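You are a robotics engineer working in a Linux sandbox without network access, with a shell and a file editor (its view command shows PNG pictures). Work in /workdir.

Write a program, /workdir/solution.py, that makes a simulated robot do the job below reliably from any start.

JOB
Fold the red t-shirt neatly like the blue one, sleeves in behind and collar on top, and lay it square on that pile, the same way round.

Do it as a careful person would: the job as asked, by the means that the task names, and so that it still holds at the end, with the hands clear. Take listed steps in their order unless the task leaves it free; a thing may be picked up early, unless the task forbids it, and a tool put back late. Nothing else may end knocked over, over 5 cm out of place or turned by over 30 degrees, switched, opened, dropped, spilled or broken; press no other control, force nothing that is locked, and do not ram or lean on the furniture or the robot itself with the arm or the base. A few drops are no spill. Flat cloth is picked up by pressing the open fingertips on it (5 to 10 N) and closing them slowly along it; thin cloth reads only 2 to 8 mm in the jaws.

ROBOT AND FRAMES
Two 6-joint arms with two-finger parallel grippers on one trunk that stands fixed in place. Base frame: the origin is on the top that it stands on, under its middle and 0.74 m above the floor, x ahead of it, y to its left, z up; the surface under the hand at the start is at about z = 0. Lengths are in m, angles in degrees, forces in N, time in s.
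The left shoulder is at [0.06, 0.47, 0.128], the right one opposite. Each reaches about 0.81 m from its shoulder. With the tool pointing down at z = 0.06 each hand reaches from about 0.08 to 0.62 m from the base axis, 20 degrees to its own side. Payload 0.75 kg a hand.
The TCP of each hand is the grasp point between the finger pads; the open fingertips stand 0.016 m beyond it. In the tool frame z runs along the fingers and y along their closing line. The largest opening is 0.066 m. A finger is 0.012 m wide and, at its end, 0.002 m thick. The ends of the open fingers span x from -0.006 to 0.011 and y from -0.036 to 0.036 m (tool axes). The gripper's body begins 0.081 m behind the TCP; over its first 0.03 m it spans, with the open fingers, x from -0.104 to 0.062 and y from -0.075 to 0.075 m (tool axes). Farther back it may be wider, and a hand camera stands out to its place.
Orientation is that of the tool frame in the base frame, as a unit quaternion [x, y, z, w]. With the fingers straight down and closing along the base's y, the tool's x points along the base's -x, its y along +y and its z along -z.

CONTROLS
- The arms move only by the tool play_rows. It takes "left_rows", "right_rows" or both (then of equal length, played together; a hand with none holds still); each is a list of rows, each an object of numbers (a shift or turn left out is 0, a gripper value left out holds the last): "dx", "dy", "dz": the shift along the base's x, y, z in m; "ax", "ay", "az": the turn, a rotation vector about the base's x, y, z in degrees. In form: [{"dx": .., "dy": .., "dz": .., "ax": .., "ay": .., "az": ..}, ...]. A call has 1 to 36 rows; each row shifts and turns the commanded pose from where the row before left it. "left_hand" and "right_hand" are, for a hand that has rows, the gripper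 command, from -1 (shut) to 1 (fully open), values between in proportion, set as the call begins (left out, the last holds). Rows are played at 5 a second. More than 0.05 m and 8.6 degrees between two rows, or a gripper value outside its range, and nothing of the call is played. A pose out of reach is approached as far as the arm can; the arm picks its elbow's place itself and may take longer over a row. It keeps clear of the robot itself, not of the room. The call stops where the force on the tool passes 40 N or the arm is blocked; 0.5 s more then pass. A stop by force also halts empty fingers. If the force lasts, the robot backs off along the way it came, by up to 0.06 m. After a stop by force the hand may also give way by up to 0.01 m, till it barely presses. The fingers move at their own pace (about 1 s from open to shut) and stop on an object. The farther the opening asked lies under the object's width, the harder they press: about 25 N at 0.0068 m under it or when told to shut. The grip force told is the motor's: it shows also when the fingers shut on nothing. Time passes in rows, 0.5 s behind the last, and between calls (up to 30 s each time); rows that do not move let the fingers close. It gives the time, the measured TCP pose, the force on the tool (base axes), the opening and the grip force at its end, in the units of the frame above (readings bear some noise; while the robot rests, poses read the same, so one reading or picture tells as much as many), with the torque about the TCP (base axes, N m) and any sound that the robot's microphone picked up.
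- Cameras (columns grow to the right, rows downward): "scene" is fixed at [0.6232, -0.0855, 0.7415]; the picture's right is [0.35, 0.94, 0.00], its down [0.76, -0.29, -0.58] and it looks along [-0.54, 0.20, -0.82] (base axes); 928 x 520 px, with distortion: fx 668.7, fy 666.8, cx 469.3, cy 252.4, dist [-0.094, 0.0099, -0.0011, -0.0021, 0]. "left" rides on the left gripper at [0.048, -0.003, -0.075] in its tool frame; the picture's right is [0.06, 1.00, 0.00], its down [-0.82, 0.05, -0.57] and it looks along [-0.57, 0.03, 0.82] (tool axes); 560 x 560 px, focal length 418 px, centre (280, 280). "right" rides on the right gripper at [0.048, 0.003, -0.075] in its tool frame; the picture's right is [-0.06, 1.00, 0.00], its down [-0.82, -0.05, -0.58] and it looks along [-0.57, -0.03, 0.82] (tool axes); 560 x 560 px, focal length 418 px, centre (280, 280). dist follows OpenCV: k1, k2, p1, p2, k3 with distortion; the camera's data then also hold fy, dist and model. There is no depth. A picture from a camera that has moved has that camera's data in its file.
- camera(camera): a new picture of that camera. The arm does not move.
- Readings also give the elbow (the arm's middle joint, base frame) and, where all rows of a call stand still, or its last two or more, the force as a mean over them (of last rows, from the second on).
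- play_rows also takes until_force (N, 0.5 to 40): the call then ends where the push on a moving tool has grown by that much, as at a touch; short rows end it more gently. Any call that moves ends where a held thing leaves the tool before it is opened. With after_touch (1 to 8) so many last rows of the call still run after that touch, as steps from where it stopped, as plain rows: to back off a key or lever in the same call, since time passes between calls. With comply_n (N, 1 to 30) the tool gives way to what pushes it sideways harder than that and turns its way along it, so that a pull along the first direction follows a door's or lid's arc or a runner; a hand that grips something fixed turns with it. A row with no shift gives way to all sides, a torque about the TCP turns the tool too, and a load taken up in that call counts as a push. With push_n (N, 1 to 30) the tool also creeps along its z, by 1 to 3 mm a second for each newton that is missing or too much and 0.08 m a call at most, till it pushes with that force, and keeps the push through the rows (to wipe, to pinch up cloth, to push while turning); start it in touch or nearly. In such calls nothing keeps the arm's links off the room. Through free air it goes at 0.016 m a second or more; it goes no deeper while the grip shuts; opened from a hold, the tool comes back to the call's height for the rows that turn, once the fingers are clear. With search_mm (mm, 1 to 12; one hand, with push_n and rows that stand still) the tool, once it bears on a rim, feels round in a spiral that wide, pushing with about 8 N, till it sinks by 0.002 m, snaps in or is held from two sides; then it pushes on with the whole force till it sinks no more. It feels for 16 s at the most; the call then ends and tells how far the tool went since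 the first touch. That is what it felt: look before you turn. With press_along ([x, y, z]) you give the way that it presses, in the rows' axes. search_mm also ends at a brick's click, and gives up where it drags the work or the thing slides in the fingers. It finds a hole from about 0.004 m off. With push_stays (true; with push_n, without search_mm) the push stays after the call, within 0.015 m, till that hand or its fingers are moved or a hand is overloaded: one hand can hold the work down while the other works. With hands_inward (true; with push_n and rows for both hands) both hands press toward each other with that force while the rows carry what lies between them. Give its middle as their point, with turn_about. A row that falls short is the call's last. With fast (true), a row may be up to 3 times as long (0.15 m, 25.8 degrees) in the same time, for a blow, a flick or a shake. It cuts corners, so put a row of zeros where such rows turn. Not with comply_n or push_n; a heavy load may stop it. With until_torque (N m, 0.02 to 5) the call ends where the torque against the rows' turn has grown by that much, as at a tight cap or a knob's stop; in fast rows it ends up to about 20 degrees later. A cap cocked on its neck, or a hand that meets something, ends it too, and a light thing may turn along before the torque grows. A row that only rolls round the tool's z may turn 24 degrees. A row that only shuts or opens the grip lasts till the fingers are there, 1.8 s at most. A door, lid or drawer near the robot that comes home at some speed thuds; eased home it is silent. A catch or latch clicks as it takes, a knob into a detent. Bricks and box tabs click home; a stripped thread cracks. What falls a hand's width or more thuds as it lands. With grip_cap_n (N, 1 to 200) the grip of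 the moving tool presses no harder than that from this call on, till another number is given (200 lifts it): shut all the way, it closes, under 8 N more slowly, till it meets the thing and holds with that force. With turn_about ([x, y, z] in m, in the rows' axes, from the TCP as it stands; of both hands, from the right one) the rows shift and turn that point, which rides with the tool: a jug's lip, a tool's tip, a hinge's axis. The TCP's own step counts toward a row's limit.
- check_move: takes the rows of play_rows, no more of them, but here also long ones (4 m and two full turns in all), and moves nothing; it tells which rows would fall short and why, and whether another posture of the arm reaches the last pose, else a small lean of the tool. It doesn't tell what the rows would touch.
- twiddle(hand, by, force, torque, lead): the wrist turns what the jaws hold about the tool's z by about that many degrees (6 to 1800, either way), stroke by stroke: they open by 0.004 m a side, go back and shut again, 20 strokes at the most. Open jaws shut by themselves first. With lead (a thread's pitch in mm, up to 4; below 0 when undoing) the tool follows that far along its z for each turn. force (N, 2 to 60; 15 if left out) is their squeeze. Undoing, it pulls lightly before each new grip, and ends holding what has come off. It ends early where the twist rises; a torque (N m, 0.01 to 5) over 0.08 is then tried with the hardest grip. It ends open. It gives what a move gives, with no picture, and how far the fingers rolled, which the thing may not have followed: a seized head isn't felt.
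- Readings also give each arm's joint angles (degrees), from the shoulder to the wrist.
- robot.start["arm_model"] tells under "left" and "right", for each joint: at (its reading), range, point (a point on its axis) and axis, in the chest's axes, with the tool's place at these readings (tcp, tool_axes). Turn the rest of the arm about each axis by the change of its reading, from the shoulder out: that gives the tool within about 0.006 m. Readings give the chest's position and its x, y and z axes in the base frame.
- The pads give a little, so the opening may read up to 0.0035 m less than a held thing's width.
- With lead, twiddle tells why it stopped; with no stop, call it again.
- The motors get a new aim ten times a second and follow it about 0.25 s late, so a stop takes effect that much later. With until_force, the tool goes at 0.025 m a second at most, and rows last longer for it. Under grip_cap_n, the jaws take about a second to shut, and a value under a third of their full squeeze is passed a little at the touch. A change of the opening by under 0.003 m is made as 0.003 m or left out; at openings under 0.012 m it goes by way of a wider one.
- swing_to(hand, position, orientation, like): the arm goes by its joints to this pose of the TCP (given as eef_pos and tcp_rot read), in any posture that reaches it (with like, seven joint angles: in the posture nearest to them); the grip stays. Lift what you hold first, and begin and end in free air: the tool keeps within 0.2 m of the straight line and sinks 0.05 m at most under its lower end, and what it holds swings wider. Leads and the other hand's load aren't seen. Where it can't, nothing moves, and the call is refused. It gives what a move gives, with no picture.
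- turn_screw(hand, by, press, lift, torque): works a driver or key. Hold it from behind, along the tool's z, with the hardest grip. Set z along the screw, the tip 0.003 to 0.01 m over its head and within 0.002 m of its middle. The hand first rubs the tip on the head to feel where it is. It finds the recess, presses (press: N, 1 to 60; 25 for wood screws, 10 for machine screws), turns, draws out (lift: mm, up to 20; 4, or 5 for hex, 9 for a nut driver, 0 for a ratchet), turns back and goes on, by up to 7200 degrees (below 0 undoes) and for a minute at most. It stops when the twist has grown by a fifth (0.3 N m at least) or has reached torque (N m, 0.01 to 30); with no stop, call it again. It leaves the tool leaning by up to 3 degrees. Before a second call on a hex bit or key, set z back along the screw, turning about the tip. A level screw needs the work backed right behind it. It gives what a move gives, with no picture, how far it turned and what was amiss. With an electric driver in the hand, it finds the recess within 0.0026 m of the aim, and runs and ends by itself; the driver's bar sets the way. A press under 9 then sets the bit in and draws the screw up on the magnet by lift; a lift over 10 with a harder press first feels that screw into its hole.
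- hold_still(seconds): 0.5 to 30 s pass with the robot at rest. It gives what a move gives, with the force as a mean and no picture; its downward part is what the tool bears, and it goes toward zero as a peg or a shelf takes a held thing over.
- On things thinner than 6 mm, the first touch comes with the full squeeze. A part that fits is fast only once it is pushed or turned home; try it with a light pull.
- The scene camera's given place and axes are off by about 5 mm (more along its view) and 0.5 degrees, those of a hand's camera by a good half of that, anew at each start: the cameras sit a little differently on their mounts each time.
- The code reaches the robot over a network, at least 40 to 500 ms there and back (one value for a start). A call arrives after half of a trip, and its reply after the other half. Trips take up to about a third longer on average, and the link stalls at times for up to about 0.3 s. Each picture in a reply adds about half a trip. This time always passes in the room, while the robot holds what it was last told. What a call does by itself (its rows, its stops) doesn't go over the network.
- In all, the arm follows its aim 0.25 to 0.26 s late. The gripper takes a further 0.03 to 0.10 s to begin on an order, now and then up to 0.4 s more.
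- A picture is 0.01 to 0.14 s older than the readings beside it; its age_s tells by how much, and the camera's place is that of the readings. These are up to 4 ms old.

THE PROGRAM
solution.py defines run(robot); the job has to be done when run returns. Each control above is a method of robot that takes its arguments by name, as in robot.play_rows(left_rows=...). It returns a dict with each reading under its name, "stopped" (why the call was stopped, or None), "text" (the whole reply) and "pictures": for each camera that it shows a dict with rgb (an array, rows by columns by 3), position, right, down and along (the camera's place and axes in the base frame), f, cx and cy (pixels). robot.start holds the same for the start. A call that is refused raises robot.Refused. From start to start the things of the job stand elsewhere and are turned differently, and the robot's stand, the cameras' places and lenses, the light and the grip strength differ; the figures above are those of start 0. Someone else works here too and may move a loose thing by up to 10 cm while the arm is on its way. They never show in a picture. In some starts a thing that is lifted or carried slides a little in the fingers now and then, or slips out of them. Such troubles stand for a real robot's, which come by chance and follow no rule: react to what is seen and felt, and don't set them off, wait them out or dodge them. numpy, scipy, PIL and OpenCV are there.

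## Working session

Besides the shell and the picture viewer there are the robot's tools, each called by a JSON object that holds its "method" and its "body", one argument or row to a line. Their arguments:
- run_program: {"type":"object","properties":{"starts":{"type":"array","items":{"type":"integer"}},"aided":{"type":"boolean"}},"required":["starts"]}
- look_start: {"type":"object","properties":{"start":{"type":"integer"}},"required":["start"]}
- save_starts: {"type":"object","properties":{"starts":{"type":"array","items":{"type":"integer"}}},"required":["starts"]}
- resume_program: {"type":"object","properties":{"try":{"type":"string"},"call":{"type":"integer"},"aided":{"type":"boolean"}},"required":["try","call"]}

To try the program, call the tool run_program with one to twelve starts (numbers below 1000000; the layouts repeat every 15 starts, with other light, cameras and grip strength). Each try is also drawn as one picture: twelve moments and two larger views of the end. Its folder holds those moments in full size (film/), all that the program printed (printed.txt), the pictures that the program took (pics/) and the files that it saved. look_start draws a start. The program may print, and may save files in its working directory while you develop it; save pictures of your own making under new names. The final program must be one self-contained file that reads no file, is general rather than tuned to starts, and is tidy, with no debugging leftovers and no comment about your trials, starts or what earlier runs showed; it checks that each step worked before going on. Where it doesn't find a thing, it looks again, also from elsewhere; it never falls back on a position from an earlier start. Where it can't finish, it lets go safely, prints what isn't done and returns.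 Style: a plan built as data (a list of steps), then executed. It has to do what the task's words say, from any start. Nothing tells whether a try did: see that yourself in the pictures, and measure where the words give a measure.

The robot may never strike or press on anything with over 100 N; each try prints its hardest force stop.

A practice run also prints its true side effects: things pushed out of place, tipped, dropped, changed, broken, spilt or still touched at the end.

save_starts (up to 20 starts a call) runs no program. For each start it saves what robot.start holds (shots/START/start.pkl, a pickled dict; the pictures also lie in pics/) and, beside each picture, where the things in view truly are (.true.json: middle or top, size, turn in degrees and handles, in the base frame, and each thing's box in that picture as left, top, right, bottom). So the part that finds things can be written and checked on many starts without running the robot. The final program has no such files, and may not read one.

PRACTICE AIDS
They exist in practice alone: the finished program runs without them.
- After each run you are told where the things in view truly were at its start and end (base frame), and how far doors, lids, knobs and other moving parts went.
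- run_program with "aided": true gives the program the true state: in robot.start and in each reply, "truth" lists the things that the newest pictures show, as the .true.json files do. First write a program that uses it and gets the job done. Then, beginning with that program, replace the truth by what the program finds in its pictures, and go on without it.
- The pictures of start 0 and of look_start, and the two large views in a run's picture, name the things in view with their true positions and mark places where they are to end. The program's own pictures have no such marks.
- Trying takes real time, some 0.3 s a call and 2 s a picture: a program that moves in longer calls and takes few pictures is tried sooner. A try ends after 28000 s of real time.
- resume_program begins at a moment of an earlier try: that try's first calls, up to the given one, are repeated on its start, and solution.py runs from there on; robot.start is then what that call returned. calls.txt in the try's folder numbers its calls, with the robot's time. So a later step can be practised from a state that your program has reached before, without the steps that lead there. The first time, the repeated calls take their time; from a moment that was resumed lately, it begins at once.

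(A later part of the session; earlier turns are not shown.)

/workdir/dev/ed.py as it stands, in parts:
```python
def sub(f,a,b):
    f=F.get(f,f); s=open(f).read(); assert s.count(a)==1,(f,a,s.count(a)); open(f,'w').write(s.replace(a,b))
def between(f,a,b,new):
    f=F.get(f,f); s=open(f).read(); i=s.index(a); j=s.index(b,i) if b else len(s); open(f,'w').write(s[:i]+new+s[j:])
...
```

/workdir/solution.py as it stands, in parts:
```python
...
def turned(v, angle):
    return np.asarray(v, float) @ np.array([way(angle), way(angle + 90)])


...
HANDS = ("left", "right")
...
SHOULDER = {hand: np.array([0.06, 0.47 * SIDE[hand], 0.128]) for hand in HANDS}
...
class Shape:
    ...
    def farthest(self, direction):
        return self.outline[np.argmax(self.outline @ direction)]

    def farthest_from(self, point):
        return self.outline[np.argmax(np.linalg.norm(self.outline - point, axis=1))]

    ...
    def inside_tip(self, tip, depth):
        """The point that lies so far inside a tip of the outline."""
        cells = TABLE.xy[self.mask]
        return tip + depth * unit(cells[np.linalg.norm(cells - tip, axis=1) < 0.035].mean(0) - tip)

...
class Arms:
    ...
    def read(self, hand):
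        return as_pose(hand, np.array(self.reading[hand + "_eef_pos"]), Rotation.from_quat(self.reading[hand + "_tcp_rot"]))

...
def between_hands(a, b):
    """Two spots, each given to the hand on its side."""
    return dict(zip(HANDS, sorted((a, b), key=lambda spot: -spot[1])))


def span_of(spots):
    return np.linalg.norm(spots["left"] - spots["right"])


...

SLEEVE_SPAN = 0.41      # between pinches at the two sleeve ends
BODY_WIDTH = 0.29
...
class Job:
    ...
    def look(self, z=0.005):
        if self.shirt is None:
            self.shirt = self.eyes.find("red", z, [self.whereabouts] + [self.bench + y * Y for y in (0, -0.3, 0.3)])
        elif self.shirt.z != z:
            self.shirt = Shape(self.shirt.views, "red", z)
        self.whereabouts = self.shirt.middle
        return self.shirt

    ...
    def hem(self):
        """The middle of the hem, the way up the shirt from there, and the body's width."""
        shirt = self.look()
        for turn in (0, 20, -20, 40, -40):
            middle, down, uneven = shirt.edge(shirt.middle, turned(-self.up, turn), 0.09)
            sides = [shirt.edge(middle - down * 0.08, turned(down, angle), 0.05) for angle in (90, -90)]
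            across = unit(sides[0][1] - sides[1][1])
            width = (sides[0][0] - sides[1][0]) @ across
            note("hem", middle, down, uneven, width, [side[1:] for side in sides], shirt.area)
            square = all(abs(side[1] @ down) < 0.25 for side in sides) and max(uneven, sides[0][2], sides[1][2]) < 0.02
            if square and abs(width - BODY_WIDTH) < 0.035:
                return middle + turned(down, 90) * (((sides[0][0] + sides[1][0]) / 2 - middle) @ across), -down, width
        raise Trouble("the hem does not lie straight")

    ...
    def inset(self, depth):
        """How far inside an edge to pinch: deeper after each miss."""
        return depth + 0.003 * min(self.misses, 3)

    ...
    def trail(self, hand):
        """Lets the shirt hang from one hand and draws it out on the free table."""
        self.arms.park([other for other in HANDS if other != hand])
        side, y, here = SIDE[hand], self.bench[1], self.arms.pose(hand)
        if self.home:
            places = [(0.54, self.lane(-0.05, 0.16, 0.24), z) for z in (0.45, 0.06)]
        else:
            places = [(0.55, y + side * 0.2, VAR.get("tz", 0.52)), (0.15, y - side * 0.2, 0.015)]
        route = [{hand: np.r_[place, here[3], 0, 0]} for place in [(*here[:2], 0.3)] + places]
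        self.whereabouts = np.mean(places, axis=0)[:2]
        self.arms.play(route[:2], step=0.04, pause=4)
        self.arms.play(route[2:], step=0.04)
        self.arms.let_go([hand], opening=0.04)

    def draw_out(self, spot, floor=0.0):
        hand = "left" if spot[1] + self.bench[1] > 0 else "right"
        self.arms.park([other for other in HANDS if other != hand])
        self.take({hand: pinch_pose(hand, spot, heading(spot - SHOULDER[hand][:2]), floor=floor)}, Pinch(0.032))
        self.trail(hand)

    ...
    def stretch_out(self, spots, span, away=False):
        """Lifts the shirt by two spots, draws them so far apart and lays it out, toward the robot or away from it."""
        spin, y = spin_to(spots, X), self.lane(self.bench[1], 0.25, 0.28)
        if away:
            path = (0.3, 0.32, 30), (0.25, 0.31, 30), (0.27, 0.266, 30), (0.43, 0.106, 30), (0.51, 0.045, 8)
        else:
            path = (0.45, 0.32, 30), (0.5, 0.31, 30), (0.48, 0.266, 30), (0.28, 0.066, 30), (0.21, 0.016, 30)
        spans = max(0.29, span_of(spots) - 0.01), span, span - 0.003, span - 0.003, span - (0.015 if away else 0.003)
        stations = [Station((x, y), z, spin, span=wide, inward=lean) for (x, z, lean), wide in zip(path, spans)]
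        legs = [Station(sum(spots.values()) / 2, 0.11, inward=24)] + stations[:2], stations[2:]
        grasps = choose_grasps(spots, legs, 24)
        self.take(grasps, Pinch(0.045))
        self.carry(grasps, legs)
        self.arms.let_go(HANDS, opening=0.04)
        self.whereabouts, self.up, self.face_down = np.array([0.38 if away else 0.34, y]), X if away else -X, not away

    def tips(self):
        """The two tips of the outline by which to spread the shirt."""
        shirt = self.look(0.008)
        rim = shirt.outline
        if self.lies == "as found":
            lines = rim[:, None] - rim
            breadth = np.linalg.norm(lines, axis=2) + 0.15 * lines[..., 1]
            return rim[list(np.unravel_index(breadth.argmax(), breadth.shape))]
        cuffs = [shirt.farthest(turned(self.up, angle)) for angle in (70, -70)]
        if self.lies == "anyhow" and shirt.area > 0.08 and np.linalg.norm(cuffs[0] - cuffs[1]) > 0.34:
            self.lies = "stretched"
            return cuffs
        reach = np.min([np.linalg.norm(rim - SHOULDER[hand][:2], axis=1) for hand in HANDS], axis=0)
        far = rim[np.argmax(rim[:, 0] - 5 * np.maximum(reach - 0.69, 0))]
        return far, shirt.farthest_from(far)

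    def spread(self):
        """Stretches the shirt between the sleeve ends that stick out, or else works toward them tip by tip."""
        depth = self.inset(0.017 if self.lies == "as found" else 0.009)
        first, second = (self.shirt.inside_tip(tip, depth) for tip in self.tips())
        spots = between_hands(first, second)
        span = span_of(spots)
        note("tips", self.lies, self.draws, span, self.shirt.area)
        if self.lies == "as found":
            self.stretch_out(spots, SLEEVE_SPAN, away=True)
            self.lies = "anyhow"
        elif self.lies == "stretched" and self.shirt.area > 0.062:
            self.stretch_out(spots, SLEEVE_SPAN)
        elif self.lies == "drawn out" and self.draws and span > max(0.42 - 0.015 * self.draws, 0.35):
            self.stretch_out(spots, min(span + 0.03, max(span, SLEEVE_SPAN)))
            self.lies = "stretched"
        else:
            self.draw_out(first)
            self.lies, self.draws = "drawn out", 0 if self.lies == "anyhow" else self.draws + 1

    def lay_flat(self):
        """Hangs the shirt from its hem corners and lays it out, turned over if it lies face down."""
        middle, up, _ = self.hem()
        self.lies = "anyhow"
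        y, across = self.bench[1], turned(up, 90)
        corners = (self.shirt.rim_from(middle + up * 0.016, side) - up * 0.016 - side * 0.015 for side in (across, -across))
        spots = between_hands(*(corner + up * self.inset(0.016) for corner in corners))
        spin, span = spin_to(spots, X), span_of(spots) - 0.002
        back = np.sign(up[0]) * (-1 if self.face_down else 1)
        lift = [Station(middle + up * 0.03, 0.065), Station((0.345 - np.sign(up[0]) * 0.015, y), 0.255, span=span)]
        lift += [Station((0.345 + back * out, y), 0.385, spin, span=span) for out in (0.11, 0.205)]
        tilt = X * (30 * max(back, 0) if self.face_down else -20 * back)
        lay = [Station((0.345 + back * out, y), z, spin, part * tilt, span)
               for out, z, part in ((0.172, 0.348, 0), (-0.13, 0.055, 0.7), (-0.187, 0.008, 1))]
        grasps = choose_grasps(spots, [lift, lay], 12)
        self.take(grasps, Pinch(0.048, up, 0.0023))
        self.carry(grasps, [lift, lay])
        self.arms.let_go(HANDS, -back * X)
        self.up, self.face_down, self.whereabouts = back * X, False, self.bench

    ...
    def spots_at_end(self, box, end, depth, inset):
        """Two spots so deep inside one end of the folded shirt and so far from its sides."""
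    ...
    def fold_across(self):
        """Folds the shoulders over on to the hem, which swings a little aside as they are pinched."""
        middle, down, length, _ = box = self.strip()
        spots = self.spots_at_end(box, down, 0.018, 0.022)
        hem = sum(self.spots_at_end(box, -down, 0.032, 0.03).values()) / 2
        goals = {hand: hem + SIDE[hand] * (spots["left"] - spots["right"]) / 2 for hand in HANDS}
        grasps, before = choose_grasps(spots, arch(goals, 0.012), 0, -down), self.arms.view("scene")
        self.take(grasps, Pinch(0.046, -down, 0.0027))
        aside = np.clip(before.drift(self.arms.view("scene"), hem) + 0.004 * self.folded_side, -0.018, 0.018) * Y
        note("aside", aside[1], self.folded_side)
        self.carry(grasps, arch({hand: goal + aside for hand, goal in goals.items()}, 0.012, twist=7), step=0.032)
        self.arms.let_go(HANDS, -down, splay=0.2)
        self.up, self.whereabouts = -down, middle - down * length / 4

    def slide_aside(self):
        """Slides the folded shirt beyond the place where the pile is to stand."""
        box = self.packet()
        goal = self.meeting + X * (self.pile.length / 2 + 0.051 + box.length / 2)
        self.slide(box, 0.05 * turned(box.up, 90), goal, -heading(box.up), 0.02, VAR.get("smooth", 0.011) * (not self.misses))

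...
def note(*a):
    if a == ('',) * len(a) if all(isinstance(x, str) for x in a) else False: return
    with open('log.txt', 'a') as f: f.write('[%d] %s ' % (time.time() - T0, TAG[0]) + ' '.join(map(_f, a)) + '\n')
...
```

View /workdir/pics/m.png

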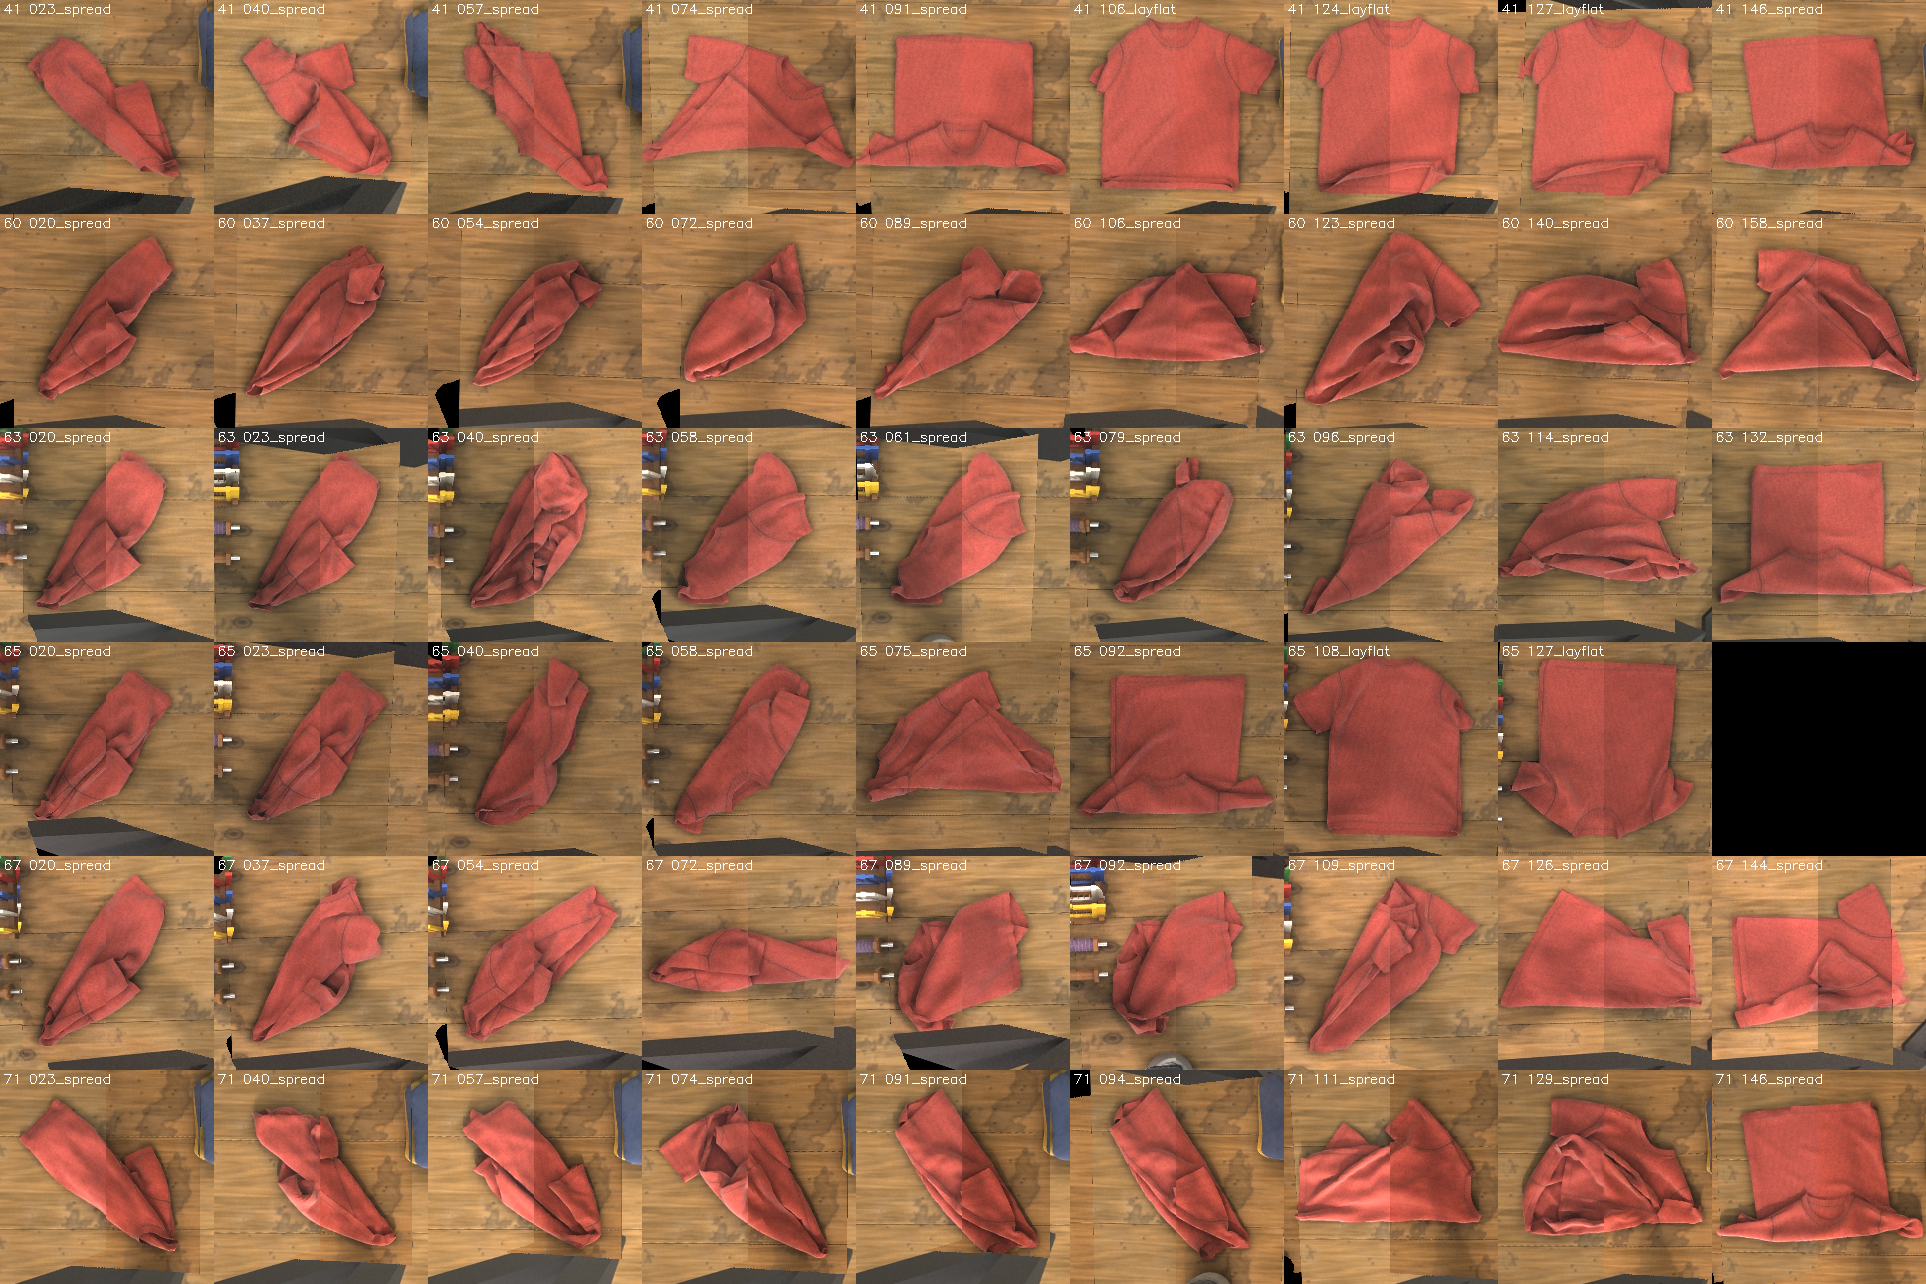

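```bash
cd /workdir && cat > /tmp/e2.py <<'EOF'
exec(open('dev/ed.py').read())
sub('f','SLEEVE_SPAN = 0.41  ','SLEEVE_SPAN = 0.416 ')
sub('f','(0.3, 0.32, 30), (0.25, 0.31, 30), (0.27, 0.266, 30), (0.43, 0.106, 30), (0.51, 0.045, 8)','(0.3, 0.32, 30), (0.25, 0.315, 30), (0.27, 0.272, 30), (0.43, 0.11, 30), (0.51, 0.045, 8)')
sub('f','abs(side[1] @ down) < 0.25','abs(side[1] @ down) < 0.33')
sub('f','self.spots_at_end(box, down, 0.018, 0.022)','self.spots_at_end(box, down, 0.018, 0.032)')
sub('f','VAR.get("smooth", 0.011) * (not self.misses))','smoothing=0 if self.misses else 0.014)')
sub('f','VAR.get("tz", 0.52)','0.5')
between('f','    def tips(self):','    def lay_flat','''    def spread(self):
        """Stretches the shirt between the sleeve ends that stick out, or else works toward them tip by tip."""
        shirt = self.look(0.008)
        rim, depth = shirt.outline, 0.017
        tips = [shirt.farthest(turned(self.up, angle)) for angle in (70, -70)]
        lies_open = self.lies == "anyhow" and shirt.area > 0.08 and np.linalg.norm(tips[0] - tips[1]) > 0.34
        if self.lies == "as found":
            lines = rim[:, None] - rim
            breadth = np.linalg.norm(lines, axis=2) + 0.15 * lines[..., 1]
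            tips = rim[list(np.unravel_index(breadth.argmax(), breadth.shape))]
        elif not lies_open:
            reach = np.min([np.linalg.norm(rim - SHOULDER[hand][:2], axis=1) for hand in HANDS], axis=0)
            far = rim[np.argmax(rim[:, 0] - 5 * np.maximum(reach - 0.69, 0))]
            tips, depth = (far, shirt.farthest_from(far)), 0.01
        first, second = (shirt.inside_tip(tip, self.inset(depth)) for tip in tips)
        spots = between_hands(first, second)
        span = span_of(spots)
        note("tips", self.lies, self.draws, span, shirt.area)
        if self.lies == "as found":
            self.stretch_out(spots, SLEEVE_SPAN, away=True)
            self.lies = "anyhow"
        elif lies_open or (self.lies == "stretched" and shirt.area > 0.06):
            self.stretch_out(spots, SLEEVE_SPAN)
            self.lies = "stretched"
        elif self.lies == "drawn out" and self.draws and span > max(0.39 - 0.015 * self.draws, 0.345):
            self.stretch_out(spots, min(span + 0.03, max(span, SLEEVE_SPAN)))
            self.lies = "stretched"
        else:
            self.draw_out(first)
            self.lies, self.draws = "drawn out", 0 if self.lies == "anyhow" else self.draws + 1

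''')
EOF
python3 /tmp/e2.py && python3 dev/build.py exp.py && python3 dev/fake.py 15 18 21 24 26 29 3b 2>&1 | tail; grep -cE "CRASH" /tmp/fake/log.txt; python3 dev/build.py && cp -r src src_v11 && cp solution.py final_v2.py && python3 -m pyflakes solution.py; awk 'length>130' solution.py | wc -l; wc solution.py; cat src/b_vision.py
```

```text
start 15
start 18
start 21
start 24
start 26
start 29
start 3b
0
0
 1339  8550 69750 solution.py
# ---------------------------------------------------------------- pictures

class Grid:
    """A level raster in the base frame: rows run along x, columns along y."""

    def __init__(self, low, high, cell):
        self.low, self.cell = np.array(low, float), cell
        self.shape = tuple(np.round((np.array(high) - self.low) / cell).astype(int))
        self.xy = self.low + cell * np.moveaxis(np.indices(self.shape), 0, -1)

    def place(self, index):
        return self.low + self.cell * np.asarray(index)

    def sample(self, image, xy):
        index = np.round((np.asarray(xy) - self.low) / self.cell).astype(int)
        index = np.clip(index, 0, np.array(self.shape) - 1)
        return image[index[..., 0], index[..., 1]]


TABLE = Grid((0.0, -0.85), (0.75, 0.85), 0.002)


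def blur(image, sigma):
    return cv2.GaussianBlur(np.asarray(image, np.float32), (0, 0), sigma)


def morph(mask, operation, radius):
    disc = cv2.getStructuringElement(cv2.MORPH_ELLIPSE, (2 * radius + 1,) * 2)
    return cv2.morphologyEx(mask.astype(np.uint8), operation, disc) > 0


def blur_within(image, mask, sigma):
    return blur(image * mask, sigma) / (blur(mask, sigma) + 1e-6)


def finger_zone(shape, opening):
    """The part of a hand camera's picture in which its own fingers can show."""
    zone = np.zeros(shape, np.uint8)
    rim = np.array([(-600, 330), (160, 125), (195, 240), (85, 560), (-600, 560)], float)
    rim[:, 0] += (WIDE_OPEN - opening) / 2 * np.array([0, 4300, 4500, 11000, 0])
    for outline in (rim, rim * (-1, 1) + (560, 0)):
        cv2.fillPoly(zone, [np.round(outline * shape[0] / 560).astype(np.int32)], 1)
    return zone > 0


class View:
    """A picture, its colour classes and its camera, whose pose can be corrected."""

    def __init__(self, picture, tcp=None, opening=WIDE_OPEN):
        self.rgb = np.asarray(picture["rgb"], np.float32)
        self.position = np.array(picture["position"], float)
        self.axes = np.array([picture[key] for key in ("right", "down", "along")], float)
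        self.focal = np.array([picture["f"], picture.get("fy") or picture["f"]])
        self.centre = np.array([picture["cx"], picture["cy"]])
        self.lens = np.array([0] * 5 if picture.get("dist") is None else picture["dist"][:5], float)
        self.fix = np.zeros(6)
        fingers = np.zeros(self.rgb.shape[:2], bool)
        if tcp is None:
            self.pivot, self.doubt = self.position, np.repeat([np.radians(0.3), 0.004], 3)
        else:
            self.pivot, self.doubt = np.array(tcp, float), np.repeat([np.radians(3), 0.005], 3)
            fingers = finger_zone(fingers.shape, opening)
        self.light = np.log(self.rgb.mean(2) + 4)
        red, green, blue = np.moveaxis(np.log(blur(self.rgb, 1.2) + 4), 2, 0)
        warm, yellow = red - green, green - blue
        brown = ~fingers & (warm > 0.1) & (warm < 0.45) & (yellow > 0.2) & (yellow < 0.7)
        if brown.mean() > 0.02:  # the table top serves as the white balance
            warm, yellow = warm - np.median(warm[brown]) + 0.25, yellow - np.median(yellow[brown]) + 0.39
        red = (warm - yellow > 0.22) & (warm > 0.42) & (yellow < 0.32)
        wood = (abs(warm - 0.25) < 0.13) & (abs(yellow - 0.39) < 0.19)
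        blue = (yellow < 0) & (warm + yellow < -0.06)
        self.clear = ~morph(morph(fingers & ~(red | wood | blue), cv2.MORPH_OPEN, 6), cv2.MORPH_DILATE, 6)
        self.red, self.wood, self.blue = (mask & self.clear for mask in (red, wood, blue))

    def camera(self, fix=None):
        fix = self.fix if fix is None else fix
        turn = Rotation.from_rotvec(fix[:3])
        return self.pivot + turn.apply(self.position - self.pivot) + fix[3:], turn.apply(self.axes)

    def distort(self, p):
        k1, k2, p1, p2, k3 = self.lens
        x, y = p[..., 0], p[..., 1]
        r = np.minimum(x * x + y * y, 2)
        gain = 1 + r * (k1 + r * (k2 + r * k3))
        return np.stack([x * gain + 2 * p1 * x * y + p2 * (r + 2 * x * x),
                         y * gain + 2 * p2 * x * y + p1 * (r + 2 * y * y)], -1)

    def pixels(self, xy, z=0.0):
        position, axes = self.camera()
        seen = (np.asarray(xy) - position[:2]) @ axes[:, :2].T + (z - position[2]) * axes[:, 2]
        flat = np.clip(seen[..., :2] / np.maximum(seen[..., 2:], 1e-6), -3, 3)
        return self.centre + self.focal * (self.distort(flat) if self.lens.any() else flat)

    def ground(self, pixels, z=0.0, fix=None):
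        position, axes = self.camera(fix)
        flat = bent = (np.asarray(pixels, float) - self.centre) / self.focal
        for _ in range(5 if self.lens.any() else 0):
            flat = flat + bent - self.distort(flat)
        rays = flat @ axes[:2] + axes[2]
        return position[:2] + rays[..., :2] * (z - position[2]) / np.minimum(rays[..., 2:], -1e-3)

    def aim(self):
        """The place on the table that shows where there is the most room between the fingers."""
        row = int(0.66 * len(self.clear))
        return self.ground((np.flatnonzero(self.clear[row]).mean(), row))

    def from_above(self, layers, grid=TABLE, z=0.0):
        """The named layers as seen on the level plane at height z."""
        where = self.pixels(grid.xy, z).astype(np.float32)
        images = []
        for layer in (getattr(self, name) for name in layers):
            image = cv2.remap(layer.astype(np.float32), where, None, cv2.INTER_LINEAR)
            images.append(image > 0.5 if layer.dtype == bool else image)
        return images

    def grain(self):
        """The pattern of the bare table top, zero elsewhere."""
        light, wood = self.from_above(("light", "wood"))
        wood = morph(morph(wood, cv2.MORPH_CLOSE, 2), cv2.MORPH_ERODE, 5)
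        return np.tanh((blur_within(light, wood, 1.2) - blur_within(light, wood, 6)) / 0.08) * wood

    def drift(self, later, place):
        """The least shift of the red cloth around a place that explains a later view of the same camera."""
        old, new = (np.subtract(*view.from_above(("red", "wood"), Grid(place - r, place + r, 0.001)), dtype=np.float32)
                    for view, r in ((self, 0.13), (later, 0.16)))
        misfit = cv2.matchTemplate(abs(new), abs(old), cv2.TM_CCORR) - cv2.matchTemplate(new, old, cv2.TM_CCORR)
        shifts = Grid((-0.03, -0.03), (0.031, 0.031), 0.001).xy.reshape(-1, 2)
        return shifts[np.argmin(misfit.ravel() + 600 * np.linalg.norm(shifts, axis=1))]


def matches(a, b, search, size):
    """Places that show the same patch of table in two grain pictures."""
    a, b = (np.pad(image, search) for image in (a, b))
    found = []
    for i, j in itertools.product(*(range(search, n - search - size, size // 2) for n in a.shape)):
        patch = a[i:i + size, j:j + size]
        window = b[i - search:i + size + search, j - search:j + size + search]
        if min(np.count_nonzero(patch), np.count_nonzero(window)) < 0.6 * size ** 2:
            continue
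        energy = cv2.matchTemplate(window ** 2, (patch != 0).astype(np.float32), cv2.TM_CCORR)
        own = (patch ** 2).sum()
        score = cv2.matchTemplate(window, patch, cv2.TM_CCORR) / np.sqrt(own * np.maximum(energy, own / 4))
        _, best, _, (c, r) = cv2.minMaxLoc(score)
        if best < 0.5 or not (0 < r < 2 * search and 0 < c < 2 * search):
            continue
        before, after = np.array([score[r - 1, c], score[r, c - 1]]), np.array([score[r + 1, c], score[r, c + 1]])
        sharpness = 2 * best - before - after
        if sharpness.min() > 0.015:
            here = np.array([i, j]) - search + (size - 1) / 2
            found.append((here, here + (r, c) - search + (after - before) / (2 * sharpness)))
    if len(found) < 6:
        return None
    here, there = (TABLE.place(side) for side in zip(*found))
    _, agree = cv2.estimateAffine2D(here, there, ransacReprojThreshold=0.003 + search * 0.0001)
    agree = agree.ravel() > 0
    return (here[agree], there[agree]) if agree.sum() >= 6 else None


def register(views, chart=None):
    """Corrects the cameras so that their pictures of the table agree with each other and the chart."""
    doubt = np.array([view.doubt for view in views])
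    expected = (np.array([view.fix for view in views]) / doubt).ravel()
    ties = []

    def misfit(x):
        fixes = x.reshape(-1, 6) * doubt
        parts = [x - expected]
        for i, here, j, there in ties:
            gap = views[i].ground(here, fix=fixes[i])
            gap -= views[j].ground(there, fix=fixes[j]) if j < len(views) else there
            parts.append(np.arcsinh(gap.ravel() / 0.001) / 2)
        return np.concatenate(parts)

    for search, size in ((55, 56), (16, 48), (6, 40)):
        grains = [view.grain() for view in views] + ([] if chart is None else [chart])
        ties.clear()
        for i, j in itertools.combinations(range(len(grains)), 2):
            pairs = matches(grains[i], grains[j], search, size)
            if pairs:
                ties.append((i, views[i].pixels(pairs[0]), j, views[j].pixels(pairs[1]) if j < len(views) else pairs[1]))
        if ties:
            first = (np.array([view.fix for view in views]) / doubt).ravel()
            for view, fix in zip(views, least_squares(misfit, first, method="lm").x.reshape(-1, 6) * doubt):
                view.fix = fix
    return [sum(len(tie[1]) for tie in ties if k in (tie[0], tie[2])) for k in range(len(views))]
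python3.13: No module named pyflakes
```

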